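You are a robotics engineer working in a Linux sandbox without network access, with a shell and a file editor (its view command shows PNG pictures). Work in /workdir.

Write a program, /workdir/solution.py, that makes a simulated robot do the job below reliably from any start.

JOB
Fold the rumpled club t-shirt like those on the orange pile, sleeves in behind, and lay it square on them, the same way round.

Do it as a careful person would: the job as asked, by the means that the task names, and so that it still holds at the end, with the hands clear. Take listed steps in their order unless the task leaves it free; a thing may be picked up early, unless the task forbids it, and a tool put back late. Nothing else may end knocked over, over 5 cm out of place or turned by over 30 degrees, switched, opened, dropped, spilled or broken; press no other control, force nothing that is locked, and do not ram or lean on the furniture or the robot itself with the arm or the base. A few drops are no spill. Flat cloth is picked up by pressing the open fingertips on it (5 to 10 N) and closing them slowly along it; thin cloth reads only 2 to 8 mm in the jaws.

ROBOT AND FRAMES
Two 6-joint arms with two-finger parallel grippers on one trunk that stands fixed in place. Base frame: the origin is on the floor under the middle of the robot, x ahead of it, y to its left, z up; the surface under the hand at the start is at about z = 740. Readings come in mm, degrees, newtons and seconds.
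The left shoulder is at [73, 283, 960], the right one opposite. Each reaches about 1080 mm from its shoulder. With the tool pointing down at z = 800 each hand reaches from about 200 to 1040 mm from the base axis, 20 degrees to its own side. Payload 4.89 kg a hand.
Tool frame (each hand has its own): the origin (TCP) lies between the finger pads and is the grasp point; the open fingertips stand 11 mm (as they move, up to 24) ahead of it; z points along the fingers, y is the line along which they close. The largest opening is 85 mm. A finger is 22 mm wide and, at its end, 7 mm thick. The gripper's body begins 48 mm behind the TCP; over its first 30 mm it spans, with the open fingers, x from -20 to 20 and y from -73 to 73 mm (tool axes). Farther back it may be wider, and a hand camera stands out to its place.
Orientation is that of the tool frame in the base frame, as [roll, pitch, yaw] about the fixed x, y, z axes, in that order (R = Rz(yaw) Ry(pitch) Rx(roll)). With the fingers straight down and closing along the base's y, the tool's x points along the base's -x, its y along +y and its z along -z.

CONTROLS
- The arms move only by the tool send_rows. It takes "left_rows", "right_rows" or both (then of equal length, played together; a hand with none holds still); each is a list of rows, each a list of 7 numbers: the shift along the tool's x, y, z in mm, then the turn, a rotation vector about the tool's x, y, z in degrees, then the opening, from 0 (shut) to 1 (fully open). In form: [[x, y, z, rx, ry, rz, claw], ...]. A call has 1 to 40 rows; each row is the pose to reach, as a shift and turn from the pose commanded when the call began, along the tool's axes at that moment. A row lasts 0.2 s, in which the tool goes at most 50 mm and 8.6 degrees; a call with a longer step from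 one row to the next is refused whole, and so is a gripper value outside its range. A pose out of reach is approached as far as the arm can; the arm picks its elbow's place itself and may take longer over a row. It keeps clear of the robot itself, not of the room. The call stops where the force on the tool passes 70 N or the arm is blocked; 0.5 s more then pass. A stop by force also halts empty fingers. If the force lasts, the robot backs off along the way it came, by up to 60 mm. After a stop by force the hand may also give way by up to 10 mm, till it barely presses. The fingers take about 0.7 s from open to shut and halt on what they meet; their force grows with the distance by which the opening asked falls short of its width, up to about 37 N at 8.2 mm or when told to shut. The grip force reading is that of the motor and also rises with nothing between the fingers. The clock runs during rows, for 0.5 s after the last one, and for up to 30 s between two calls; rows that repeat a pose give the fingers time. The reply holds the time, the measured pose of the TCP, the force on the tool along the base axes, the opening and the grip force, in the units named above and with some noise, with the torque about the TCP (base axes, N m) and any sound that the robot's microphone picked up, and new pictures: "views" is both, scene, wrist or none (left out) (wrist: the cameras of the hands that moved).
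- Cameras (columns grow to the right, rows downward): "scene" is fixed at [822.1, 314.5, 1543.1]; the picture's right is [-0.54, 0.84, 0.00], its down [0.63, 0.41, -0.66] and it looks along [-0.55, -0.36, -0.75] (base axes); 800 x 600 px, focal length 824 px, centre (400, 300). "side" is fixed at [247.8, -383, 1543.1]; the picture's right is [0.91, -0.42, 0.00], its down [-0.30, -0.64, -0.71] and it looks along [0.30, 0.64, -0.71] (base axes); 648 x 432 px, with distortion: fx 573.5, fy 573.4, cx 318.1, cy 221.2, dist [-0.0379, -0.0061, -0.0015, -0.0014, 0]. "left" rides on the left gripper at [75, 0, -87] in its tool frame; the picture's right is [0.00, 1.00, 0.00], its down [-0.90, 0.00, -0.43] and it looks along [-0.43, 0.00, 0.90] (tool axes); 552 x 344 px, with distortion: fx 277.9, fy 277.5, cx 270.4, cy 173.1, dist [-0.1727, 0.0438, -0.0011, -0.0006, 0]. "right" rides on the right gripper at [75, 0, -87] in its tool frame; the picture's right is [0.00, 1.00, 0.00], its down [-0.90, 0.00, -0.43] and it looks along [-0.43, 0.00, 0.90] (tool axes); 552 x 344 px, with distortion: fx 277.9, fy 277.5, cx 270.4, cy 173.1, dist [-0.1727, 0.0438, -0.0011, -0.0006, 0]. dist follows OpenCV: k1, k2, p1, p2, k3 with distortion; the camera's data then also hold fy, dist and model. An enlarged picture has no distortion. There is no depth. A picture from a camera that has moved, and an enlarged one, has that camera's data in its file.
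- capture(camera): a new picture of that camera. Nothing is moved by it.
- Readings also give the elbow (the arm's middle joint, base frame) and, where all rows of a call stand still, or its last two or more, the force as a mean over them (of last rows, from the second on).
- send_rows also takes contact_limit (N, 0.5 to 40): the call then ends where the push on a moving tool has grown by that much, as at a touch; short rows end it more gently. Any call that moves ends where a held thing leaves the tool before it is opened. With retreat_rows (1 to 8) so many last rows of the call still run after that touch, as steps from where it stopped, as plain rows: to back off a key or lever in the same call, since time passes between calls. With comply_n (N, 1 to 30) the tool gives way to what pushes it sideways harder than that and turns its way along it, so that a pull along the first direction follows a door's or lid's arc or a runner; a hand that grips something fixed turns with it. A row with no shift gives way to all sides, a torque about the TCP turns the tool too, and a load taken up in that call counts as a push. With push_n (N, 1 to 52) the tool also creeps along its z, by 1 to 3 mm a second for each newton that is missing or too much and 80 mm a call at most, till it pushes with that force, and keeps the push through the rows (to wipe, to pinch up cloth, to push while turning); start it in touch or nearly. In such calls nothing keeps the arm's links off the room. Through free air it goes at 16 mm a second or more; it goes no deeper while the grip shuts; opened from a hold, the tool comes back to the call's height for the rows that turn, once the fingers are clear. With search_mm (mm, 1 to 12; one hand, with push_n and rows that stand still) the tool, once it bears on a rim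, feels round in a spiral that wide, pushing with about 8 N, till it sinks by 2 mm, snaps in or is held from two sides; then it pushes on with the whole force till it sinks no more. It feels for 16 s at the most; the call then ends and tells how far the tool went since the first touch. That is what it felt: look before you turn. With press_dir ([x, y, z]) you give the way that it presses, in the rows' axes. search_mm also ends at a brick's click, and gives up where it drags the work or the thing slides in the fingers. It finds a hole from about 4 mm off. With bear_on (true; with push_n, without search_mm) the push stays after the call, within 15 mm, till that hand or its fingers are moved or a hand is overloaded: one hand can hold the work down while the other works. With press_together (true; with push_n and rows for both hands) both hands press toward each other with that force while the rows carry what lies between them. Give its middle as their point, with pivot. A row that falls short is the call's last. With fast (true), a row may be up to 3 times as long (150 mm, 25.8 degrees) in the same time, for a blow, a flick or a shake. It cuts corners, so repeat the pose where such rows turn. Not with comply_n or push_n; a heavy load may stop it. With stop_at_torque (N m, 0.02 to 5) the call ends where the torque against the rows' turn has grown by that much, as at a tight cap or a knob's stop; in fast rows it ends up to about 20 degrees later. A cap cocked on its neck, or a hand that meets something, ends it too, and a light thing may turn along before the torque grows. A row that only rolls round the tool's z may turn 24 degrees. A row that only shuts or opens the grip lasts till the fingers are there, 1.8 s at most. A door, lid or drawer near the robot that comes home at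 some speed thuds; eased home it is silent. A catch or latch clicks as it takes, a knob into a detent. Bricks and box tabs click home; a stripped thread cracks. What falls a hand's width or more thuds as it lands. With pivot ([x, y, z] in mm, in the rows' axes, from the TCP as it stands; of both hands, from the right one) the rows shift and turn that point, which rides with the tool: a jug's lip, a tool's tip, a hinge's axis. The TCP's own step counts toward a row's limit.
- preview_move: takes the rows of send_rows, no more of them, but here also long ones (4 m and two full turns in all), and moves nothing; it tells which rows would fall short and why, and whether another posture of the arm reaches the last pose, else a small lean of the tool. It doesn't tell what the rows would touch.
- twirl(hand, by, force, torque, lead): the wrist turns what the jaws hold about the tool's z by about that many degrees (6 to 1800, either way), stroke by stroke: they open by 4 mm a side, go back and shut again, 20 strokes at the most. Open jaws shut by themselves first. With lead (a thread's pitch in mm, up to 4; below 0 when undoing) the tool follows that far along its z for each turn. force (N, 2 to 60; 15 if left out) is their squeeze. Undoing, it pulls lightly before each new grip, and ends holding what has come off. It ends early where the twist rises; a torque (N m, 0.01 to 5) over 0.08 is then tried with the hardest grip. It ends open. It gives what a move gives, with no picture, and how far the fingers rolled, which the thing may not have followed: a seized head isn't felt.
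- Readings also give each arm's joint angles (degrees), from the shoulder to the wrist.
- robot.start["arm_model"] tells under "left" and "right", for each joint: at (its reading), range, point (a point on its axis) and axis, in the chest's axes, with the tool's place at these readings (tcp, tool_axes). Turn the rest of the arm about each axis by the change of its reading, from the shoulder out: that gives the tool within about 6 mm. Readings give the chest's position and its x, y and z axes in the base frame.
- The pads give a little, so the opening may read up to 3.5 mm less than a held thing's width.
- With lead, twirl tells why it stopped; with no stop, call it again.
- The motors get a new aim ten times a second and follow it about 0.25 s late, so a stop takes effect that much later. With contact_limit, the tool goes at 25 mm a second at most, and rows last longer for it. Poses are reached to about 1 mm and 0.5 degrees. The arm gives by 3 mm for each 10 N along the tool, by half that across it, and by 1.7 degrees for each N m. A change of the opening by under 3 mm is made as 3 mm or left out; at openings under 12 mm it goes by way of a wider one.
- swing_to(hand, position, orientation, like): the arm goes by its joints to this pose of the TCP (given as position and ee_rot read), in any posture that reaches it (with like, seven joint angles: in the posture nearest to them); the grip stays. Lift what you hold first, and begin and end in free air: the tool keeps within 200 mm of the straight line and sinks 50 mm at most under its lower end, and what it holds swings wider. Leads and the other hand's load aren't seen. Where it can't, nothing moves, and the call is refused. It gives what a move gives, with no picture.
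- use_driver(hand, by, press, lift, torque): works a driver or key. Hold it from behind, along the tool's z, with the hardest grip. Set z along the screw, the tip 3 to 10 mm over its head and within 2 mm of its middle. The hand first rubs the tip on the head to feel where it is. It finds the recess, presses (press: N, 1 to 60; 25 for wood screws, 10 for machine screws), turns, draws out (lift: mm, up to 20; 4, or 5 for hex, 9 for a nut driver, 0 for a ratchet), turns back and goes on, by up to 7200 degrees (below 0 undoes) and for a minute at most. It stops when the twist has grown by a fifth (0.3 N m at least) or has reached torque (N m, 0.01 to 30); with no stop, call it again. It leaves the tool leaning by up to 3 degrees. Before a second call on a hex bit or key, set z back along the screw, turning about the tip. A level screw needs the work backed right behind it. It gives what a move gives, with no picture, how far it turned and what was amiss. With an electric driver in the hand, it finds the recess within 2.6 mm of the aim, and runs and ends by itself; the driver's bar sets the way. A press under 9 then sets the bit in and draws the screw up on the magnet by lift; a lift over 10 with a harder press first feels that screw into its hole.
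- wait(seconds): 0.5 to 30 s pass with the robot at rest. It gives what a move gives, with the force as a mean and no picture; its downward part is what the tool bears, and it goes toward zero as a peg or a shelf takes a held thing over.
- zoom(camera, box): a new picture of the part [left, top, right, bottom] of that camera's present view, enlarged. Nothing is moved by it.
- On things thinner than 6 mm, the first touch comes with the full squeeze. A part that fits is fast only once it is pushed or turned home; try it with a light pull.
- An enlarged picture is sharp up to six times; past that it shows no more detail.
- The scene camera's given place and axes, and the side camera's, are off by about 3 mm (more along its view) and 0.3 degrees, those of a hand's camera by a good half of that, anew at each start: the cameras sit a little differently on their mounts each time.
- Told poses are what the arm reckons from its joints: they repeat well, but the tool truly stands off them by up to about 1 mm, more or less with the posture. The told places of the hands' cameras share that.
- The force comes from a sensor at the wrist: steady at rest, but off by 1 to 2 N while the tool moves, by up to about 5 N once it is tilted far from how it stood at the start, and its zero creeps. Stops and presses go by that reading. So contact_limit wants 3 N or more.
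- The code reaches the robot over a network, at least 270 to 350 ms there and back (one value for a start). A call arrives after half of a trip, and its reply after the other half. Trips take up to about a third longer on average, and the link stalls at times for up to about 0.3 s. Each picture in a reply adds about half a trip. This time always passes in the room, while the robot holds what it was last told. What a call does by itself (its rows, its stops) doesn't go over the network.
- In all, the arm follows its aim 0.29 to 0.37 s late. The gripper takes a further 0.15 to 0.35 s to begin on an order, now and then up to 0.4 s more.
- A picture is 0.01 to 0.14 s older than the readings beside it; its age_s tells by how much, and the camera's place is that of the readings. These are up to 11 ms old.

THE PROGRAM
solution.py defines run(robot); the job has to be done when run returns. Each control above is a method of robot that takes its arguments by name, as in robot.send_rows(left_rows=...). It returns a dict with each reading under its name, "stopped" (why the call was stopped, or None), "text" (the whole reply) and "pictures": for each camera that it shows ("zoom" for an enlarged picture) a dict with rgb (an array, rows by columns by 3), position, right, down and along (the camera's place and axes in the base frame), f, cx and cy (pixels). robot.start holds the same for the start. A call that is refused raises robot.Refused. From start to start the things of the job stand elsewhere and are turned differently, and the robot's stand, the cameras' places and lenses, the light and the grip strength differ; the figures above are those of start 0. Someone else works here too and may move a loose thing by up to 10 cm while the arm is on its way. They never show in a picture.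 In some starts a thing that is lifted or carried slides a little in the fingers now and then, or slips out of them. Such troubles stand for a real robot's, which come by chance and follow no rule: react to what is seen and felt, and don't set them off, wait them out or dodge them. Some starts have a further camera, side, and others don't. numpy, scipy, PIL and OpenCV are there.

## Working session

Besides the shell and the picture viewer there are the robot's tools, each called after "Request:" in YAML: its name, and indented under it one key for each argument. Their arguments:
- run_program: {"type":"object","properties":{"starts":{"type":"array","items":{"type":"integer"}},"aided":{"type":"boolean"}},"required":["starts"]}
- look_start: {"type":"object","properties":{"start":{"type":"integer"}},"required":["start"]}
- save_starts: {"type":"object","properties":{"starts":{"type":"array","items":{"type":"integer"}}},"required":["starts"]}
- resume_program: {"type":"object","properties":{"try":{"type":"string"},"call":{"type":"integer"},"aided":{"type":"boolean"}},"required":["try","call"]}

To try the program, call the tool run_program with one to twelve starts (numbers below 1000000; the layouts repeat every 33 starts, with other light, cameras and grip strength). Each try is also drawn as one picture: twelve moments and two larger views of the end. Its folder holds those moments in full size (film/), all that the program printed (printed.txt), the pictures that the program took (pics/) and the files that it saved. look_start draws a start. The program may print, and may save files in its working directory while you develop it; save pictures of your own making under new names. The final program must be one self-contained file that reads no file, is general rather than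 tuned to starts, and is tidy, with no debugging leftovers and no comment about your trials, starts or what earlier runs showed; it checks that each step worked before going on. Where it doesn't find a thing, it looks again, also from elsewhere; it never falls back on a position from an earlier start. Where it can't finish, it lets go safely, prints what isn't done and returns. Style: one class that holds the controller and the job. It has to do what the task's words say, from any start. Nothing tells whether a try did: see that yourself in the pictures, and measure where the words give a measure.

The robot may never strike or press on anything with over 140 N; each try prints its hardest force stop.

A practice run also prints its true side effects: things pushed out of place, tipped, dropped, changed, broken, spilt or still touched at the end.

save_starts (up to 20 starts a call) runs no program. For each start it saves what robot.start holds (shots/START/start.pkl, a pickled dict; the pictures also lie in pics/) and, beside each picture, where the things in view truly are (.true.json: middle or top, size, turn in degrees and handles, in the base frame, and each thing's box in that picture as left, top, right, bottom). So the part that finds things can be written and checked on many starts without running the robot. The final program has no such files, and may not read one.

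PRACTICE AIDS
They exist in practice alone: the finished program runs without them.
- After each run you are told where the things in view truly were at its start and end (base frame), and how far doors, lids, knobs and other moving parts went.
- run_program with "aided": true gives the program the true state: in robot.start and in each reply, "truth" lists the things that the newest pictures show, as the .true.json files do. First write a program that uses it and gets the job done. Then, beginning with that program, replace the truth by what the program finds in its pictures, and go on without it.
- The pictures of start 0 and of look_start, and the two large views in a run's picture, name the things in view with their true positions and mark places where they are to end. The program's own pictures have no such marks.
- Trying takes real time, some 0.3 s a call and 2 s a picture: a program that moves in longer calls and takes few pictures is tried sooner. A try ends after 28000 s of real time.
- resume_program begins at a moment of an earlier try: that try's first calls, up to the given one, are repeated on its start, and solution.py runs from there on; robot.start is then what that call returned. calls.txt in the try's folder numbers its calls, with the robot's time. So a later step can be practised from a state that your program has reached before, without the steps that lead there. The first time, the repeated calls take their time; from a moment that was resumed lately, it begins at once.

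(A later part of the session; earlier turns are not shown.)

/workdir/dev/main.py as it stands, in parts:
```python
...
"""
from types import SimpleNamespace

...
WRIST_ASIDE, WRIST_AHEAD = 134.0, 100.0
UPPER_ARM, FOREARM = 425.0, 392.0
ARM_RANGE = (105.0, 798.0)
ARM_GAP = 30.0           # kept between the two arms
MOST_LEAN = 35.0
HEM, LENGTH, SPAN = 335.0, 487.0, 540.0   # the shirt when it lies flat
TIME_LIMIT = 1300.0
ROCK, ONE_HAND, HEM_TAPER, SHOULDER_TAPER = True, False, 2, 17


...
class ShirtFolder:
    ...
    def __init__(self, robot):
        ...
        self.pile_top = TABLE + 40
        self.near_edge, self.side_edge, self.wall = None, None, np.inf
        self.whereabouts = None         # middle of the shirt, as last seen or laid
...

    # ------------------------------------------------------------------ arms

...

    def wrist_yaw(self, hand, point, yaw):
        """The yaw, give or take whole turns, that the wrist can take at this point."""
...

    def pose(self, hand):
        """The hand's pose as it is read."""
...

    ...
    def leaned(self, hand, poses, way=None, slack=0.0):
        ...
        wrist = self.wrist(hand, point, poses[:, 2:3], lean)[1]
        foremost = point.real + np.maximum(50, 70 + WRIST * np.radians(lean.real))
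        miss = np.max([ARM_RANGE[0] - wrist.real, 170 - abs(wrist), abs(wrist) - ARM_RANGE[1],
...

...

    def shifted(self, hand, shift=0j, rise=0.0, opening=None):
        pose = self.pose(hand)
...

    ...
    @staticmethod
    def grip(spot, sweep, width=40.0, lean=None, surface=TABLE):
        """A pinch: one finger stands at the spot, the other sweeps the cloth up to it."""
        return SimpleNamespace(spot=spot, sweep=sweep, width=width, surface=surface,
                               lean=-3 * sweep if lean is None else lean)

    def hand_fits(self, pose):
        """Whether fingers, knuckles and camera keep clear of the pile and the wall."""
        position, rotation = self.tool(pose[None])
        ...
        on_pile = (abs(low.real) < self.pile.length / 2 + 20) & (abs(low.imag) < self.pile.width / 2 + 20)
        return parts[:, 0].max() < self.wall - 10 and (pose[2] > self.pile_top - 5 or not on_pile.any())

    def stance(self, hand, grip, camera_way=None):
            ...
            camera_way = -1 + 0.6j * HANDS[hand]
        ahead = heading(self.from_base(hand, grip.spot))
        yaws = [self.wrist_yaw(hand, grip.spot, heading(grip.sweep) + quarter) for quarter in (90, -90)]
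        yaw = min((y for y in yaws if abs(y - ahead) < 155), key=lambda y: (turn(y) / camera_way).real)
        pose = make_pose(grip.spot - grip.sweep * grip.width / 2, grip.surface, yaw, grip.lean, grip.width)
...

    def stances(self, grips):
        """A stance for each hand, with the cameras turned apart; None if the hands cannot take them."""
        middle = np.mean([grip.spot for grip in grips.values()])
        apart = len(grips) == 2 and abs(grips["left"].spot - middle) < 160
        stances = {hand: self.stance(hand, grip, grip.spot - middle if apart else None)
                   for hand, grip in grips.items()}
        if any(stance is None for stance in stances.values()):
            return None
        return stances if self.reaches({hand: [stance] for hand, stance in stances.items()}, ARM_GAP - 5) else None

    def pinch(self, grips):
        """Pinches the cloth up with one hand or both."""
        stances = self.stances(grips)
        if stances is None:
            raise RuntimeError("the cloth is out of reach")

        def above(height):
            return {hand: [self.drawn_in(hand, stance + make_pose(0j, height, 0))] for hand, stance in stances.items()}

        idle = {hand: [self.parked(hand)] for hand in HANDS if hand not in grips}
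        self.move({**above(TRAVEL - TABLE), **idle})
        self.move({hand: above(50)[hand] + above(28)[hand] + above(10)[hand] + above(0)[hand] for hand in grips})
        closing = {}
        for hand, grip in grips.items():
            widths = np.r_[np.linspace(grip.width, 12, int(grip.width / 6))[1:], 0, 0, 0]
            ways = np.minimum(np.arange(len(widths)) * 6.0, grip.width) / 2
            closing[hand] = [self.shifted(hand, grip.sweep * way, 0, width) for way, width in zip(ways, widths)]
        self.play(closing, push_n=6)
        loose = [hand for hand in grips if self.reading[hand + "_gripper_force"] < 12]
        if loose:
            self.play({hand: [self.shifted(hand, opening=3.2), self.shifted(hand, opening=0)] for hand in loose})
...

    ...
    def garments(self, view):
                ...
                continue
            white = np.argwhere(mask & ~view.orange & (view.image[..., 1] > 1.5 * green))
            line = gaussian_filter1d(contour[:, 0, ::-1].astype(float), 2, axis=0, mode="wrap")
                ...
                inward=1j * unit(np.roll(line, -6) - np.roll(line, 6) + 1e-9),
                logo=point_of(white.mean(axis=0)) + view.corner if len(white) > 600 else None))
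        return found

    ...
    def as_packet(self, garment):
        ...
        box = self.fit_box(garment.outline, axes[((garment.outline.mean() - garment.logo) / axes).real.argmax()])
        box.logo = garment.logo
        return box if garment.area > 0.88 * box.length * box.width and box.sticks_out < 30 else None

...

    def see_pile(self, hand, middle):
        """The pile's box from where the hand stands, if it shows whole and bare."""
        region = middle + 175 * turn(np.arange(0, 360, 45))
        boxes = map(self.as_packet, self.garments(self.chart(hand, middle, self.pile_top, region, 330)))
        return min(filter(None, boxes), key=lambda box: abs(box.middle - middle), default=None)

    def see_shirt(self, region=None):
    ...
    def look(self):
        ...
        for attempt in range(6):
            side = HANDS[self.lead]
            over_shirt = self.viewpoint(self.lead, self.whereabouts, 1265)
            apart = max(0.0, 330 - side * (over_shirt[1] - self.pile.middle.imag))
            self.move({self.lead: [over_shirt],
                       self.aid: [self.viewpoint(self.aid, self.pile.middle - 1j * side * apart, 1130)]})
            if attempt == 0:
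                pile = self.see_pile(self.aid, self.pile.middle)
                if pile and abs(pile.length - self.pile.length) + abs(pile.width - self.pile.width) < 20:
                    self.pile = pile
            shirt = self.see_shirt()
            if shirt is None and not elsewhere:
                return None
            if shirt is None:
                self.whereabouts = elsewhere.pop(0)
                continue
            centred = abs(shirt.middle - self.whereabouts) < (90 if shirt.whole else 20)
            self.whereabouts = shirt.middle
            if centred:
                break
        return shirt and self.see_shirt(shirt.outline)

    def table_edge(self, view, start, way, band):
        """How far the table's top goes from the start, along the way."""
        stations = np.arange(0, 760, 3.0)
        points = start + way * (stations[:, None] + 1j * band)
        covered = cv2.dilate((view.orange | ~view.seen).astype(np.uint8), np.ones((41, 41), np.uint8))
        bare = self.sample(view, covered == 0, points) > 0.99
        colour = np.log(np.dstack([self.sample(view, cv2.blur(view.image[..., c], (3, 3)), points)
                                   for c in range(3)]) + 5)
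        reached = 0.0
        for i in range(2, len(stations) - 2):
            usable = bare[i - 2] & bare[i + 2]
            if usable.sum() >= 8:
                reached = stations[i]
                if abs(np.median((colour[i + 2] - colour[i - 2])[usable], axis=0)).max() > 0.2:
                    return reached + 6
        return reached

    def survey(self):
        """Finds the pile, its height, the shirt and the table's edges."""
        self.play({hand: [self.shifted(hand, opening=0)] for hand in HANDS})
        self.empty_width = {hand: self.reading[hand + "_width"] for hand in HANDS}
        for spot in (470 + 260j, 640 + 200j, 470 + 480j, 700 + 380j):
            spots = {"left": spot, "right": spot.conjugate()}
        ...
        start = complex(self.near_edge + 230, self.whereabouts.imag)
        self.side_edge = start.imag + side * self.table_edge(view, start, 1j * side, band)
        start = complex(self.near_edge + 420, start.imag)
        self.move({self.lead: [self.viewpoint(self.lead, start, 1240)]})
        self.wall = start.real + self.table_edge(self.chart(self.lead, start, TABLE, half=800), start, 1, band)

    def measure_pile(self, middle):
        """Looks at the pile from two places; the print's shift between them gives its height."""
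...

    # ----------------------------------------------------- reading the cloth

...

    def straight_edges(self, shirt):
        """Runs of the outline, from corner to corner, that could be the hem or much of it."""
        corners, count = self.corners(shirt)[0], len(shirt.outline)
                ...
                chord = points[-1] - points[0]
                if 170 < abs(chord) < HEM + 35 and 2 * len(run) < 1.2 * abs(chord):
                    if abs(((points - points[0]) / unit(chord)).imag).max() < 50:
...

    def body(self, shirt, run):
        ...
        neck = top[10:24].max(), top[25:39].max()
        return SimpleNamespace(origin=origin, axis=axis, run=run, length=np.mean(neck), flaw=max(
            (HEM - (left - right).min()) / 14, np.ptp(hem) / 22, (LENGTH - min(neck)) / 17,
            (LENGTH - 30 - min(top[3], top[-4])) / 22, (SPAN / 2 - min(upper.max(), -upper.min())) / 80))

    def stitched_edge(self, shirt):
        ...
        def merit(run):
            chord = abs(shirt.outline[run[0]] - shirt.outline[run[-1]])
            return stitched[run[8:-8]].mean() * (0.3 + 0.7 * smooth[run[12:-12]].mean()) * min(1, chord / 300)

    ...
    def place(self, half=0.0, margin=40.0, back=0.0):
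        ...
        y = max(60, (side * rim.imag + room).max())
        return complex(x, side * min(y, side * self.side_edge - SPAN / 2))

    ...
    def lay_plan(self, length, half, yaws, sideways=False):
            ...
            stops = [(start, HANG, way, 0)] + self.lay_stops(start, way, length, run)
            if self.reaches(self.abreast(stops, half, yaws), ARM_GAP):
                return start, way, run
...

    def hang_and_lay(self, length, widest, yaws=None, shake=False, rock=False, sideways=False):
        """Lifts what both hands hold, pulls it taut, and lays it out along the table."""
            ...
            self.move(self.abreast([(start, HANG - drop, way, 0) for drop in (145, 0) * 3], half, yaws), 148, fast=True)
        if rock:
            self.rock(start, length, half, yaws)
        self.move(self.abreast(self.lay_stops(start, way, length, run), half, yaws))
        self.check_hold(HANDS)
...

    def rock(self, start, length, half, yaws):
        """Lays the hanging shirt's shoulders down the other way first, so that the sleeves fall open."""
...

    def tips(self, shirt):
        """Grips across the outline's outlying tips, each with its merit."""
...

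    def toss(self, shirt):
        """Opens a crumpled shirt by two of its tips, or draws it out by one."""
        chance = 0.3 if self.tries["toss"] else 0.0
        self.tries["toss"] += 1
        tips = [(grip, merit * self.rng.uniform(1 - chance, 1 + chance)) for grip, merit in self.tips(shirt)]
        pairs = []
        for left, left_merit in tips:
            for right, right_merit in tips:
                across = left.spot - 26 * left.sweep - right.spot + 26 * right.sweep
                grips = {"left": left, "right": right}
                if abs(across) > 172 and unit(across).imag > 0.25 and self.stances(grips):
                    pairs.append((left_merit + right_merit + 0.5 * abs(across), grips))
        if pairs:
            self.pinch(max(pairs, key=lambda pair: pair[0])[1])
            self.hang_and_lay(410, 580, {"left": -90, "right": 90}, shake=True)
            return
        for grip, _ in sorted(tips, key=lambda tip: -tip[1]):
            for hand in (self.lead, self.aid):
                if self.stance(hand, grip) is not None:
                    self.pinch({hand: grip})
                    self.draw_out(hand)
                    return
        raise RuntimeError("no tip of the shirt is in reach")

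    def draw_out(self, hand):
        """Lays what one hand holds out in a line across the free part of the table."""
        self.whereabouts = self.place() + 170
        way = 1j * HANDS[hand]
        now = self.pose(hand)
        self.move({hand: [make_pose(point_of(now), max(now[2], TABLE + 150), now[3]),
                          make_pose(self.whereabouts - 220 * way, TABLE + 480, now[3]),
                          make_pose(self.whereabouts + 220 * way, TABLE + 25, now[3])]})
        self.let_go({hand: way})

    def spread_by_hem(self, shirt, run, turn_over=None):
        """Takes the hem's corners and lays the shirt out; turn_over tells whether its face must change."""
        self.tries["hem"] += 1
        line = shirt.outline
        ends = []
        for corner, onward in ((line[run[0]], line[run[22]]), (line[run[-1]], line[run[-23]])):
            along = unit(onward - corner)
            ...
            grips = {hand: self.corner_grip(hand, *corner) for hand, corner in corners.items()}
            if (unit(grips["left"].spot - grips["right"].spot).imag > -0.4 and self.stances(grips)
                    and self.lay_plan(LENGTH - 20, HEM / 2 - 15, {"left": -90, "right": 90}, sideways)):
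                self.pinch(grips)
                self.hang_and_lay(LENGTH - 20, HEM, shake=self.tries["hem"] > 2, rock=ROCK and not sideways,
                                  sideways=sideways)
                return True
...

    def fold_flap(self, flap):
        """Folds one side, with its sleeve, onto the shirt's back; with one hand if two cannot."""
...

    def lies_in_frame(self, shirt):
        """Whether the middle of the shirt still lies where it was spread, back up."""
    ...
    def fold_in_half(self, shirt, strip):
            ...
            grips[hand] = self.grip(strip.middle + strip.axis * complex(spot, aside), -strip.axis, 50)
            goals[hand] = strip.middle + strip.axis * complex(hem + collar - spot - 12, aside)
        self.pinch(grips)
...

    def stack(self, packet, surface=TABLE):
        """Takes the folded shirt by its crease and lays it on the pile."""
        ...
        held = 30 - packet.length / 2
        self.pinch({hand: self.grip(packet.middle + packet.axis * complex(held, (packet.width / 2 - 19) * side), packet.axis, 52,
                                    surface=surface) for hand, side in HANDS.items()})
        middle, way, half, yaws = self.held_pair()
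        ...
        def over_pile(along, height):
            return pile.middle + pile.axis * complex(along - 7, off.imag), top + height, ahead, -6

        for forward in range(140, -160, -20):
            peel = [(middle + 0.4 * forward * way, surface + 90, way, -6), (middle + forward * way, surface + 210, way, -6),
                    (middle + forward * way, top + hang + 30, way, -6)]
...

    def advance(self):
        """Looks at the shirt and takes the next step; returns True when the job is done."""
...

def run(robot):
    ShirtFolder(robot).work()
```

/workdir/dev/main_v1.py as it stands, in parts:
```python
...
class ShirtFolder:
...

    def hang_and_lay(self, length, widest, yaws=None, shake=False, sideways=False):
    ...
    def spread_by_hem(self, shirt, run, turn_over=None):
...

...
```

View /workdir/pics/a.png

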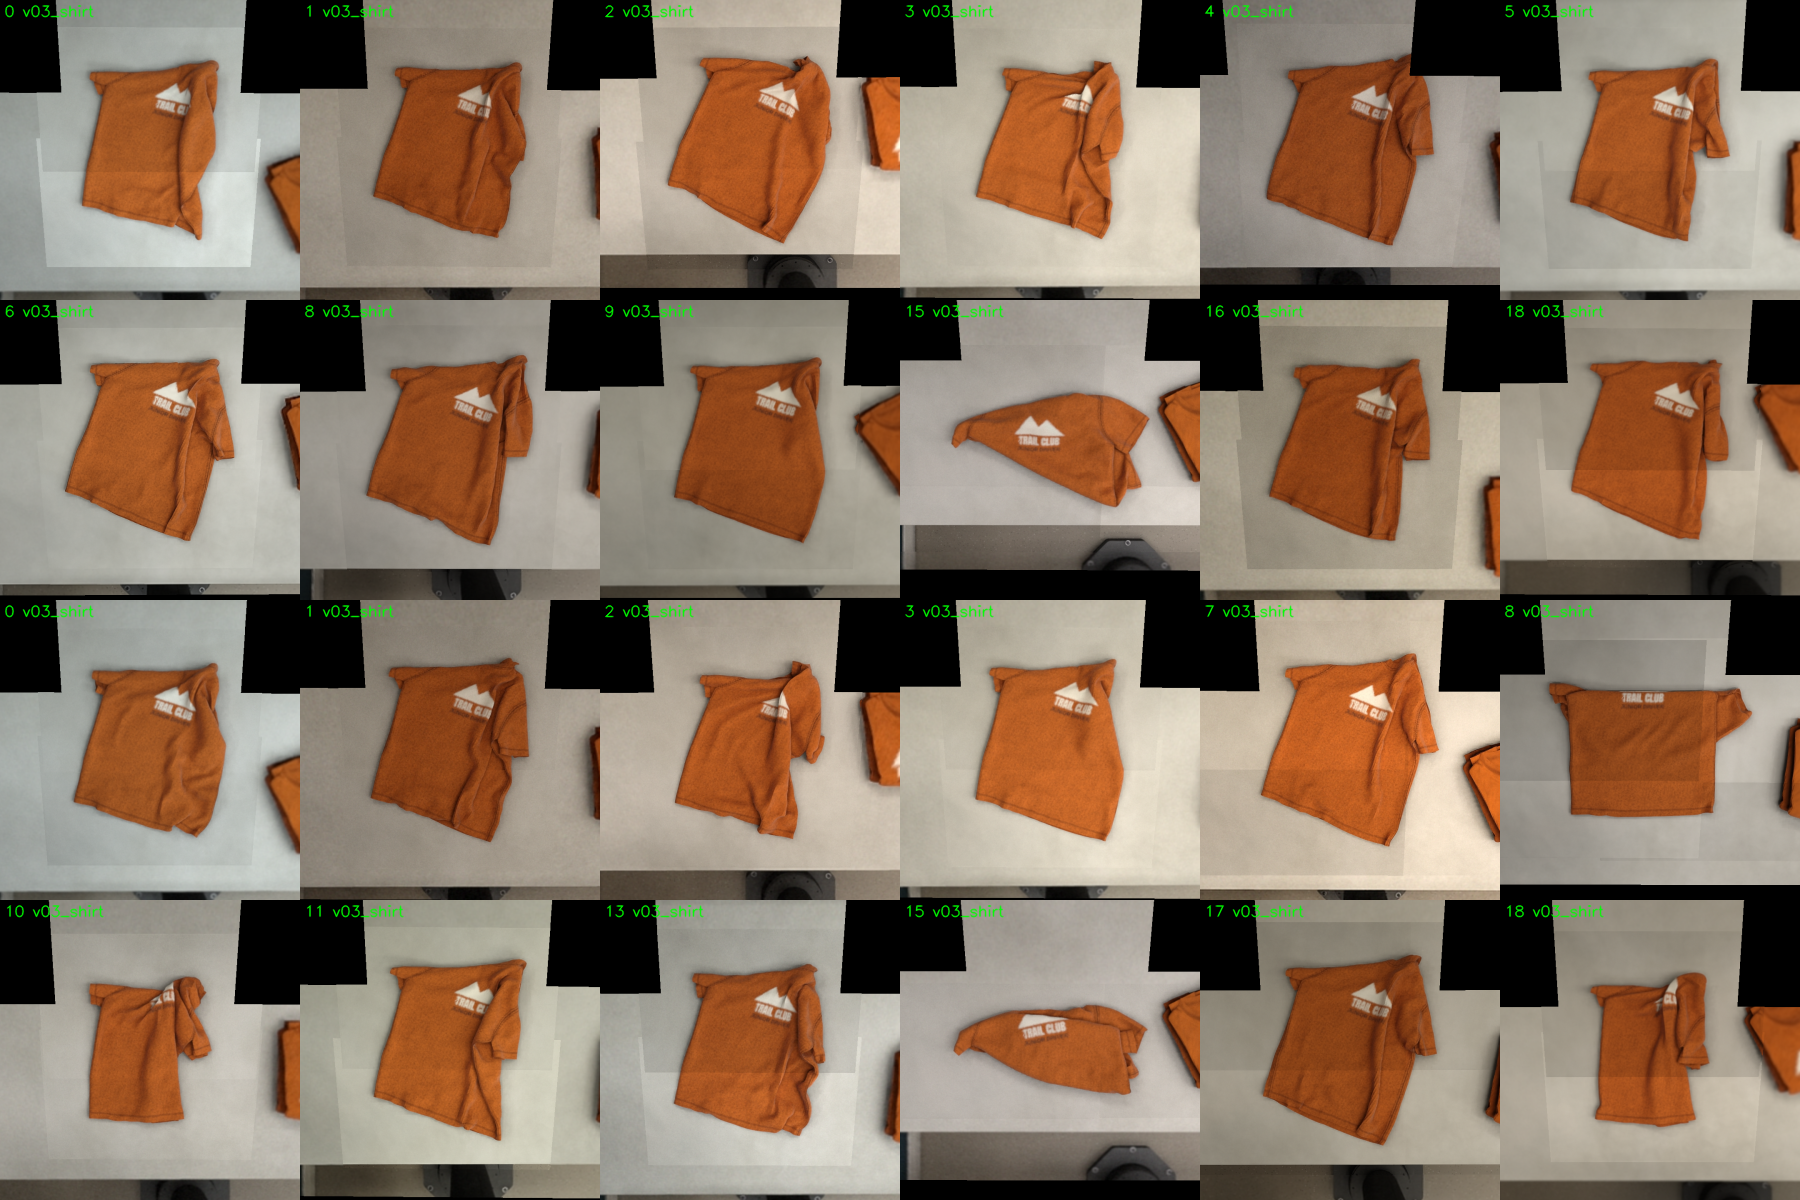

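```bash
cd /workdir/dev; cp main.py main_v2.py; python3 - <<'E'
s=open('main.py').read()
def rep(a,b,n=1):
    global s
    assert s.count(a)==n,(s.count(a),a)
    s=s.replace(a,b)
def between(a,b,new):
    global s
    i=s.index(a); j=s.index(b,i)
    s=s[:i]+new+s[j:]

rep('''UPPER_ARM, FOREARM = 425.0, 392.0
ARM_RANGE = (105.0, 798.0)
ARM_GAP = 30.0           # kept between the two arms
''','''WRIST_TURN = 165.0
ARM_RANGE = (105.0, 798.0)
''')
rep('''TIME_LIMIT = 1300.0
ROCK, ONE_HAND, HEM_TAPER, SHOULDER_TAPER = True, False, 2, 17
''','''HEM_TAPER, SHOULDER_TAPER = 1.0, 23.0     # the folds lie this far inside the pile's edges, as they ease out later
TIME_LIMIT = 1500.0
''')
between('        self.near_edge, self.side_edge, self.wall','    # ------------------------------------------------------------------ arms',
'''        self.pile_bare = False          # whether the last look showed the pile whole, with nothing on it
        self.near_edge = None
        self.far_wall = self.side_wall = np.inf
        self.whereabouts = None         # middle of the shirt, as last seen or laid
        self.frame = None               # hem's middle and way to the collar, once it lay flat
        self.tries = dict.fromkeys(("toss", "hem", "flap", "stack"), 0)
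        self.troubles = 0               # steps in a row that went wrong

''')
between('    def wrist_yaw(','    def pose(self','''    def arm_heading(self, hand, point):
        return heading(self.wrist(hand, point, 0, 0j)[0])

    def wrist_yaw(self, hand, point, yaw):
        """The yaw, give or take whole turns, that the wrist can take at this point."""
        ahead = self.arm_heading(hand, point)
        return ahead + heading(turn(yaw - ahead))

''')
between('        foremost = point.real','    def shifted(self','''        side = HANDS[self.lead]
        foremost = point.real + np.maximum(50, 70 + WRIST * np.radians(lean.real))
        outermost = side * point.imag + np.maximum(110, 70 + WRIST * np.radians(side * lean.imag))
        miss = np.max([ARM_RANGE[0] - wrist.real, 170 - abs(wrist), abs(wrist) - ARM_RANGE[1],
                       foremost - self.far_wall, outermost - self.side_wall], axis=0).clip(0)
        if miss.min(axis=1).max() > slack:
            return None
        lean = lean[np.arange(len(poses)), miss.argmin(axis=1)]
        ahead = self.arm_heading(hand, point[:, 0])
        poses[:, 3:6] = np.c_[poses[:, 3].clip(ahead - WRIST_TURN, ahead + WRIST_TURN), lean.real, lean.imag]
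        return poses

    def reaches(self, paths):
        return all(self.leaned(hand, path) is not None for hand, path in paths.items())

    def rows_along(self, paths, step=46.0, swing=7.8):
        """One pose a row for each hand, along straight legs through the paths' poses; None if out of reach."""
        last = {hand: self.pose(hand) for hand in paths}
        rows = {hand: [last[hand]] for hand in paths}
        for goals in zip(*paths.values()):
            legs, cost = {}, np.full(40, 1e-6)
            for hand, goal in zip(paths, goals):
                leg = self.leaned(hand, np.linspace(last[hand], goal, 41)[1:], slack=10)
                if leg is None:
                    return None
                last[hand], legs[hand] = goal, np.vstack([rows[hand][-1], leg])
                position, rotation = self.tool(legs[hand])
                cost = np.max([cost, np.linalg.norm(np.diff(position, axis=0), axis=1) / step,
                               np.degrees((rotation[:-1].inv() * rotation[1:]).magnitude()) / swing], axis=0)
            spent = np.r_[0, np.cumsum(cost)]
            marks = np.linspace(0, spent[-1], int(np.ceil(spent[-1])) + 1)[1:]
            for hand, leg in legs.items():
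                rows[hand].extend(np.transpose([np.interp(marks, spent, column) for column in leg.T]))
        return {hand: np.array(poses[1:]) for hand, poses in rows.items()}

    def as_call(self, rows):
        """Poses as the robot takes them: shifts and turns along the tools' present axes."""
        call = {}
        for hand, poses in rows.items():
            position, rotation = self.tool(poses)
            origin, axes = self.tool(self.pose(hand)[None])
            back = axes[0].inv()
            call[hand + "_rows"] = np.c_[back.apply(position - origin), (back * rotation).as_rotvec(degrees=True),
                                         np.clip(poses[:, 6] / OPEN, 0, 1)].tolist()
        return call

    def preview(self, rows):
        """What the robot says it would make of the rows."""
        count = len(next(iter(rows.values())))
        picks = np.linspace(count - 1, 0, min(count, 40))[::-1].round().astype(int)
        return self.robot.preview_move(**self.as_call({hand: poses[picks] for hand, poses in rows.items()}))["text"]

    def can_follow(self, paths):
        """Whether the hands can go through their paths from where they are, clear of each other."""
        rows = self.reaches(paths) and self.rows_along(paths)
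        return bool(rows) and "fall short" not in self.preview(rows)

    def play(self, rows, **options):
        """Sends poses as rows and checks that the hands got there, or to the touch that was asked for."""
        for first in range(0, len(next(iter(rows.values()))), 40):
            part = {hand: np.array(poses[first:first + 40]) for hand, poses in rows.items()}
            self.reading = self.robot.send_rows(**self.as_call(part), **options)
            self.opening.update({hand: poses[-1, 6] for hand, poses in part.items()})
            stopped = self.reading["stopped"]
            if stopped and "as much as was asked" in stopped:
                return
            if stopped:
                raise RuntimeError(stopped)
            for hand, poses in part.items():
                if np.linalg.norm(self.pose(hand)[:3] - poses[-1, :3]) > (40 if "push_n" in options else 16):
                    raise RuntimeError(f"the {hand} hand fell short")

    def move(self, paths, step=46.0, **options):
        """Moves the hands together, each through its list of poses, leaning apart if the arms would meet."""
        for splay in (0, 10, 20, 32):
            splayed = {hand: np.add(path, make_pose(0j, 0, 0, 1j * HANDS[hand] * splay)) for hand, path in paths.items()}
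            rows = self.rows_along(splayed, step, 22.0 if options.get("fast") else 7.8)
            if rows is None:
                raise RuntimeError("a hand cannot reach its goal")
            if "other arm" not in self.preview(rows):
                self.play(rows, **options)
                return
        raise RuntimeError("the arms would meet")

''')
rep('''    def grip(spot, sweep, width=40.0, lean=None, surface=TABLE):
        """A pinch: one finger stands at the spot, the other sweeps the cloth up to it."""
        return SimpleNamespace(spot=spot, sweep=sweep, width=width, surface=surface,
                               lean=-3 * sweep if lean is None else lean)''',
'''    def grip(spot, sweep, width=40.0, lean=None, surface=TABLE):
        """A pinch: one finger stands at the spot, the other sweeps the cloth up to it.

        A surface above the table is the highest that the cloth may lie; the fingers feel for it from there.
        """
        return SimpleNamespace(spot=spot, sweep=sweep, width=width, surface=surface,
                               lean=-3 * sweep if lean is None else lean)''')
rep('self.wall - 10','self.far_wall - 10')
rep('''        ahead = heading(self.from_base(hand, grip.spot))
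        yaws =''','''        ahead = self.arm_heading(hand, grip.spot)
        yaws =''')
rep('if abs(y - ahead) < 155)','if abs(y - ahead) < WRIST_TURN - 10)')
between('    def stances(self','        closing = {}','''    def stances(self, grips):
        """A stance for each hand, with the cameras turned apart; None if a hand has none."""
        middle = np.mean([grip.spot for grip in grips.values()])
        apart = len(grips) == 2 and abs(grips["left"].spot - middle) < 160
        stances = {hand: self.stance(hand, grip, grip.spot - middle if apart else None)
                   for hand, grip in grips.items()}
        return None if any(stance is None for stance in stances.values()) else stances

    def descents(self, stances, heights=(TRAVEL - TABLE, 0)):
        """Paths down to the stances, by way of these heights above them; an idle hand keeps aside."""
        return {hand: [self.drawn_in(hand, stances[hand] + make_pose(0j, height, 0)) if hand in stances
                       else self.parked(hand) for height in heights] for hand in HANDS}

    def can_pinch(self, grips):
        stances = self.stances(grips)
        return stances is not None and self.can_follow(self.descents(stances))

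    def pinch(self, grips):
        """Pinches the cloth up with one hand or both."""
        stances = self.stances(grips)
        if stances is None:
            raise RuntimeError("the cloth is out of reach")
        rise = max(grip.surface for grip in grips.values()) - TABLE
        self.move(self.descents(stances, [TRAVEL - TABLE]))
        self.move(self.descents(stances, [55]))
        self.play(self.rows_along({hand: path for hand, path in self.descents(stances, [28, 10, -rise]).items()
                                   if hand in grips}), contact_limit=8 if rise else 14)
        if any(self.pose(hand)[2] > stances[hand][2] + 20 for hand in grips):
            raise RuntimeError("a finger came down on something")
''')
rep('''    def see_pile(self, hand, middle):
        """The pile's box from where the hand stands, if it shows whole and bare."""
        region = middle + 175 * turn(np.arange(0, 360, 45))
        boxes = map(self.as_packet, self.garments(self.chart(hand, middle, self.pile_top, region, 330)))
        return min(filter(None, boxes), key=lambda box: abs(box.middle - middle), default=None)
''','''    def see_pile(self, middle, z):
        """The orange patch with a print that lies about at the pile's place, or None."""
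        view = self.chart(self.aid, middle, z, middle + 175 * turn(np.arange(0, 360, 45)), 330)
        return next((g for g in self.garments(view) if g.logo is not None and abs(g.outline - middle).min() < 170), None)

    def follow_pile(self):
        """Finds the pile anew: by its outline if it lies free, else by its print."""
        patch = self.see_pile(self.pile.middle, self.pile_top)
        box = patch and self.as_packet(patch)
        self.pile_bare = bool(box) and max(abs(box.length - self.pile.length), abs(box.width - self.pile.width)) < 8
        if self.pile_bare:
            self.pile = box
        elif patch:
            logo = self.pile.logo
            for reach in (160, 110, 80):
                white = patch.white[abs(patch.white - logo) < reach]
                logo = white.mean() if len(white) else logo
            if abs(len(white) / self.pile.print_area - 1) < 0.15 and abs(logo - self.pile.logo) > 25:
                self.pile.middle += logo - self.pile.logo
                self.pile.logo = logo
''')
rep('''            white = np.argwhere(mask & ~view.orange & (view.image[..., 1] > 1.5 * green))''',
    '''            white = point_of(np.argwhere(mask & ~view.orange & (view.image[..., 1] > 1.5 * green))) + view.corner''')
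rep('''                logo=point_of(white.mean(axis=0)) + view.corner if len(white) > 600 else None))''',
    '''                white=white, logo=white.mean() if len(white) > 600 else None))''')
rep('        box.logo = garment.logo\n','        box.logo, box.print_area = garment.logo, len(garment.white)\n')
rep('''                pile = self.see_pile(self.aid, self.pile.middle)
                if pile and abs(pile.length - self.pile.length) + abs(pile.width - self.pile.width) < 20:
                    self.pile = pile
''','''                self.follow_pile()
''')
rep('470 + 480j, 700 + 380j','470 + 420j, 700 + 380j')
rep('''        self.side_edge = start.imag + side * self.table_edge(view, start, 1j * side, band)''','''        self.side_wall = side * start.imag + self.table_edge(view, start, 1j * side, band)''')
rep('        self.wall = start.real','        self.far_wall = start.real')
between('    def measure_pile(','    # ----------------------------------------------------- reading','''    def print_height(self, middle, z):
        """The height of a print near the plane z, by its shift between two views; ends right above it."""
        sights = []
        for shift in (-140, 0):
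            self.move({self.aid: [self.viewpoint(self.aid, middle + shift, 1130)], self.lead: [self.parked(self.lead)]})
            patch = self.see_pile(middle, z)
            if patch is None:
                return None
            sights.append((patch.logo, (patch.logo - point_of(patch.view.eye)) / (patch.view.eye[2] - z)))
        (first, first_slope), (second, second_slope) = sights
        return z + ((first - second) / (first_slope - second_slope)).real

    def measure_pile(self, middle):
        top = self.print_height(middle, self.pile_top)
        if top is None or not TABLE + 15 < top < TABLE + 120:
            return False
        patch = self.see_pile(middle, top)
        self.pile, self.pile_top = patch and self.as_packet(patch), top
        return self.pile is not None

''')
rep('if 170 < abs(chord) < HEM + 35','if HEM - 60 < abs(chord) < HEM + 35')
rep('"""Runs of the outline, from corner to corner, that could be the hem or much of it."""','"""Runs of the outline, from corner to corner, that could be the hem."""')
rep('''        return SimpleNamespace(origin=origin, axis=axis, run=run, length=np.mean(neck), flaw=max(
            (HEM - (left - right).min()) / 14, np.ptp(hem) / 22, (LENGTH - min(neck)) / 17,
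            (LENGTH - 30 - min(top[3], top[-4])) / 22, (SPAN / 2 - min(upper.max(), -upper.min())) / 80))''',
'''        shoulders = top[3], top[-4]
        flaw = max((HEM - (left - right).min()) / 14, np.ptp(hem) / 22, (LENGTH - min(neck)) / 17,
                   (LENGTH - 30 - min(shoulders)) / 22, (SPAN / 2 - min(upper.max(), -upper.min())) / 80)
        return SimpleNamespace(origin=origin, axis=axis, run=run, length=np.mean(neck), flaw=flaw,
                               collar_out=min(np.subtract(neck, shoulders)) > 8)''')
rep('''            chord = abs(shirt.outline[run[0]] - shirt.outline[run[-1]])
            return stitched[run[8:-8]].mean() * (0.3 + 0.7 * smooth[run[12:-12]].mean()) * min(1, chord / 300)''',
'''            return stitched[run[8:-8]].mean() * (0.3 + 0.7 * smooth[run[12:-12]].mean())''')
rep('min(y, side * self.side_edge - SPAN / 2)','min(y, self.side_wall - SPAN / 2)')
rep('if self.reaches(self.abreast(stops, half, yaws), ARM_GAP):','if self.can_follow(self.abreast(stops, half, yaws)):')
rep('shake=False, rock=False, sideways=False','shake=False, sideways=False')
rep('''        if rock:
            self.rock(start, length, half, yaws)
''','')
between('    def rock(','    def tips(','')
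between('    def toss(','    def spread_by_hem','''    def toss(self, shirt):
        """Opens a crumpled shirt by two of its tips, or draws it out by one."""
        chance = 0.3 if self.tries["toss"] else 0.0
        self.tries["toss"] += 1
        self.tries["hem"], self.frame = 0, None
        tips = [(grip, merit * self.rng.uniform(1 - chance, 1 + chance)) for grip, merit in self.tips(shirt)]
        choices = [(merit - 1000, {hand: grip}) for grip, merit in tips for hand in (self.lead, self.aid)]
        for left, left_merit in tips:
            for right, right_merit in tips:
                across = left.spot - 26 * left.sweep - right.spot + 26 * right.sweep
                if abs(across) > 172 and unit(across).imag > 0.25:
                    choices.append((left_merit + right_merit + 0.5 * abs(across), {"left": left, "right": right}))
        choices.sort(key=lambda choice: -choice[0])
        grips = next((grips for _, grips in choices if self.can_pinch(grips)), None)
        if grips is None:
            raise RuntimeError("no tip of the shirt is in reach")
        self.pinch(grips)
        if len(grips) == 2:
            self.hang_and_lay(410, 580, {"left": -90, "right": 90}, shake=True)
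        else:
            self.draw_out(*grips)

    def draw_out(self, hand):
        """Lifts what one hand holds and lays it out in a line across the free part of the table."""
        middle, way, now = self.place() + 190, 1j * HANDS[self.lead], self.pose(hand)
        self.move({hand: [self.drawn_in(hand, make_pose(point_of(now), max(now[2], TABLE + 480), now[3]))]})
        for first, last in ((-200, 220), (-100, 260), (0, 300), (-200, 120), (-200, 20), (-200, -80)):
            path = {hand: [make_pose(middle + first * way, TABLE + 480, now[3]),
                           make_pose(middle + last * way, TABLE + 40, now[3])]}
            if self.can_follow(path):
                break
        self.move(path)
        self.whereabouts = middle + (first + last) / 2 * way
        self.let_go({hand: way})

    def lift_off(self):
        """Takes the shirt off the pile by its middle and lays it on the table again."""
        self.frame = None
        patch = self.see_pile(self.pile.middle, self.pile_top)
        middle = patch.outline.mean() if patch else self.pile.middle
        spot = middle + 15 * complex(*self.rng.uniform(-1, 1, 2))
        self.pinch({self.aid: self.grip(spot + 25j * self.pile.axis, 1j * self.pile.axis, 50, 0j, self.pile_top + 40)})
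        self.draw_out(self.aid)

''')
rep('''unit(grips["left"].spot - grips["right"].spot).imag > -0.4 and self.stances(grips)''','''unit(grips["left"].spot - grips["right"].spot).imag > -0.4 and self.can_pinch(grips)''')
rep('''                self.hang_and_lay(LENGTH - 20, HEM, shake=self.tries["hem"] > 2, rock=ROCK and not sideways,
                                  sideways=sideways)''','''                self.hang_and_lay(LENGTH - 20, HEM, shake=self.tries["hem"] > 2, sideways=sideways)''')
between('    def fold_flap(','    def lies_in_frame','''    def flap_plans(self, hem, sleeve):
        """Ways to take a flap with both hands, best first: their grips, and their leans at the end."""
        inward, along = hem.sweep, self.frame.axis
        apart = inward * np.sign(inward.imag) * HANDS[self.aid]
        sleeves = [(sleeve, lean * inward) for lean in (30, 10, -10, -30)]
        for lean in (15 * apart, 25 * apart, 35 * apart):
            for sweep in (along, -along):
                across = self.grip(sleeve.spot + 20 * sweep, sweep, 40, lean)
                across.goal = sleeve.goal + 20 * sweep
                sleeves.append((across, lean))
        for grip, lean in sleeves:
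            for hem_lean in (30, 10):
                yield {self.lead: hem, self.aid: grip}, {self.lead: hem_lean * inward, self.aid: lean}

    def fold_flap(self, flap):
        """Folds one side, with its sleeve, onto the shirt's back; with one hand if two cannot."""
        self.tries["flap"] += 1

        def flips(grips, leans, starts):
            return {hand: self.flip(starts[hand], grip.goal, leans[hand], TABLE + 11) for hand, grip in grips.items()}

        def works(plan):
            stances = self.stances(plan[0])
            return stances and self.can_follow({hand: self.descents(stances)[hand] + path
                                                for hand, path in flips(*plan, stances).items()})

        plan = next(filter(works, self.flap_plans(*flap)), None) if len(flap) == 2 else None
        for grips, leans in [plan] if plan else [({self.lead: grip}, {self.lead: 30 * grip.sweep}) for grip in flap]:
            self.pinch(grips)
            self.move(flips(grips, leans, {hand: self.pose(hand) for hand in grips}))
            self.let_go(dict.fromkeys(grips, flap[0].sweep), 26)

''')
rep('hem + collar - spot - 12','hem + collar - spot - 14')
rep('''    def stack(self, packet, surface=TABLE):''','''    def stack(self, packet):''')
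rep('''        self.pinch({hand: self.grip(packet.middle + packet.axis * complex(held, (packet.width / 2 - 19) * side), packet.axis, 52,
                                    surface=surface) for hand, side in HANDS.items()})''',
'''        self.pinch({hand: self.grip(packet.middle + packet.axis * complex(held, side * max(packet.width / 2 - 19, 74)),
                                    packet.axis, 52) for hand, side in HANDS.items()})''')
rep('complex(along - 7, off.imag)','complex(along - 10, off.imag)')
rep('''surface + 90, way, -6), (middle + forward * way, surface + 210, way, -6),''','''TABLE + 90, way, -6), (middle + forward * way, TABLE + 210, way, -6),''')
between('    def advance(self)','def run(robot)','''    def lies_square(self):
        """Whether the folded shirt lies on the pile, print up, edge to edge and the same way round."""
        pile, slack = self.pile, min(self.tries["stack"] - 1, 3)
        height = self.print_height(pile.middle, self.pile_top + 25)
        patch = self.see_pile(pile.middle, self.pile_top + 12)
        box = patch and self.as_packet(patch)
        if not box or height is None:
            return False
        local = (patch.outline - pile.middle) / pile.axis
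        beyond = max(abs(local.real).max() - pile.length / 2, abs(local.imag).max() - pile.width / 2)
        larger = max(np.ptp(local.real) - pile.length, np.ptp(local.imag) - pile.width)
        return (8 < height - self.pile_top < 50 and beyond < 20 + slack and larger < 22 + slack
                and box.sticks_out < 12 + slack and abs(box.logo - pile.logo) < 22 + slack
                and (box.axis / pile.axis).real > 0.99)

    def spread(self, shirt):
        """Takes the next step toward the shirt lying flat on its front, hem far; once it does, folds a side."""
        self.frame = None
        bodies = filter(None, (self.body(shirt, run) for run in self.straight_edges(shirt)))
        body = min(bodies, key=lambda found: found.flaw, default=None)
        hem_far = body and body.axis.real < -0.9
        to_edge = shirt.outline.real.min() - self.near_edge
        if to_edge < 12:
            overhang = max(0, LENGTH - body.length) if body else 60
            self.drag(shirt, -body.axis if hem_far else 1 + 0j, 36 - to_edge + overhang)
            return
        foldable = hem_far and shirt.logo is None and body.collar_out
        if not (foldable and body.flaw < 1):
            flat = body and body.length > 0.85 * LENGTH
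            hem = body.run if flat else self.stitched_edge(shirt)
            turn_over = True if shirt.logo is not None else False if flat else None
            if hem is not None and self.tries["hem"] < 3 and self.spread_by_hem(shirt, hem, turn_over):
                return
        if foldable and body.flaw < 2:
            self.frame, self.tries["flap"] = body, 0
            self.fold_flap(self.flap(shirt))
        else:
            self.toss(shirt)

    def advance(self):
        """Looks at the shirt and takes the next step; returns True when the job is done."""
        shirt = self.look()
        packet = shirt and self.frame and self.as_packet(shirt)
        if shirt is None and self.pile_bare:
            raise RuntimeError("the shirt is not in view")
        if shirt is None:
            self.lift_off()
        elif self.troubles > 2:
            self.toss(shirt)
        elif packet and packet.width < self.pile.width + 10:
            self.stack(packet)
            if self.lies_square():
                return True
            if self.reading["t"] > TIME_LIMIT - 300:
                raise TimeoutError("it lies there, but not as neatly as the others")
            self.lift_off()
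        elif self.frame and self.lies_in_frame(shirt):
            flap = self.flap(shirt)
            if flap and self.tries["flap"] < 5:
                self.fold_flap(flap)
            else:
                self.fold_in_half(shirt, self.fit_box(shirt.outline, self.frame.axis))
        else:
            self.spread(shirt)
        return False

    def put_down(self):
        """Lays what the hands still hold aloft back on the table."""
        holding = [hand for hand in HANDS if self.holds(hand) and self.pose(hand)[2] > TABLE + 80]
        if len(holding) == 1:
            other = next(hand for hand in HANDS if hand not in holding)
            self.play({other: [self.shifted(other, opening=40)] * 2})
            self.move({other: [self.drawn_in(other, self.shifted(other, 40j * HANDS[other], 60)), self.parked(other)]})
            self.draw_out(*holding)
        elif holding:
            _, _, half, yaws = self.held_pair()
            self.whereabouts = self.place() + 190
            self.move(self.abreast([(self.whereabouts - 100, TABLE + 480, 1 + 0j, 0),
                                    (self.whereabouts + 100, TABLE + 40, 1 + 0j, 0)], half, yaws))

    def recover(self):
        """Frees the hands after a step went wrong, and takes them clear."""
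        for step in (self.put_down, lambda: self.let_go(dict.fromkeys(HANDS, 0j), 45),
                     lambda: self.move({hand: [self.parked(hand)] for hand in HANDS})):
            with suppress(RuntimeError, self.robot.Refused):
                step()

    def work(self):
        try:
            self.survey()
            while self.reading["t"] < TIME_LIMIT:
                try:
                    if self.advance():
                        print("The shirt lies folded on the pile.")
                        return
                    self.troubles = 0
                except (RuntimeError, self.robot.Refused) as trouble:
                    print(f"Trying again: {trouble}.")
                    self.troubles += 1
                    self.recover()
                    if self.troubles > 8:
                        raise
            raise TimeoutError("time ran out")
        except (RuntimeError, TimeoutError, self.robot.Refused) as trouble:
            print(f"Not done: the shirt is not folded neatly on the pile ({trouble}).")


''')
rep('from types import SimpleNamespace','from contextlib import suppress\nfrom types import SimpleNamespace')
open('main.py','w').write(s)
E
python3 -m pyflakes main.py 2>&1 | head; grep -n "side_edge\|self.wall\|ARM_GAP" main.py
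```

```text
python3.13: No module named pyflakes
```

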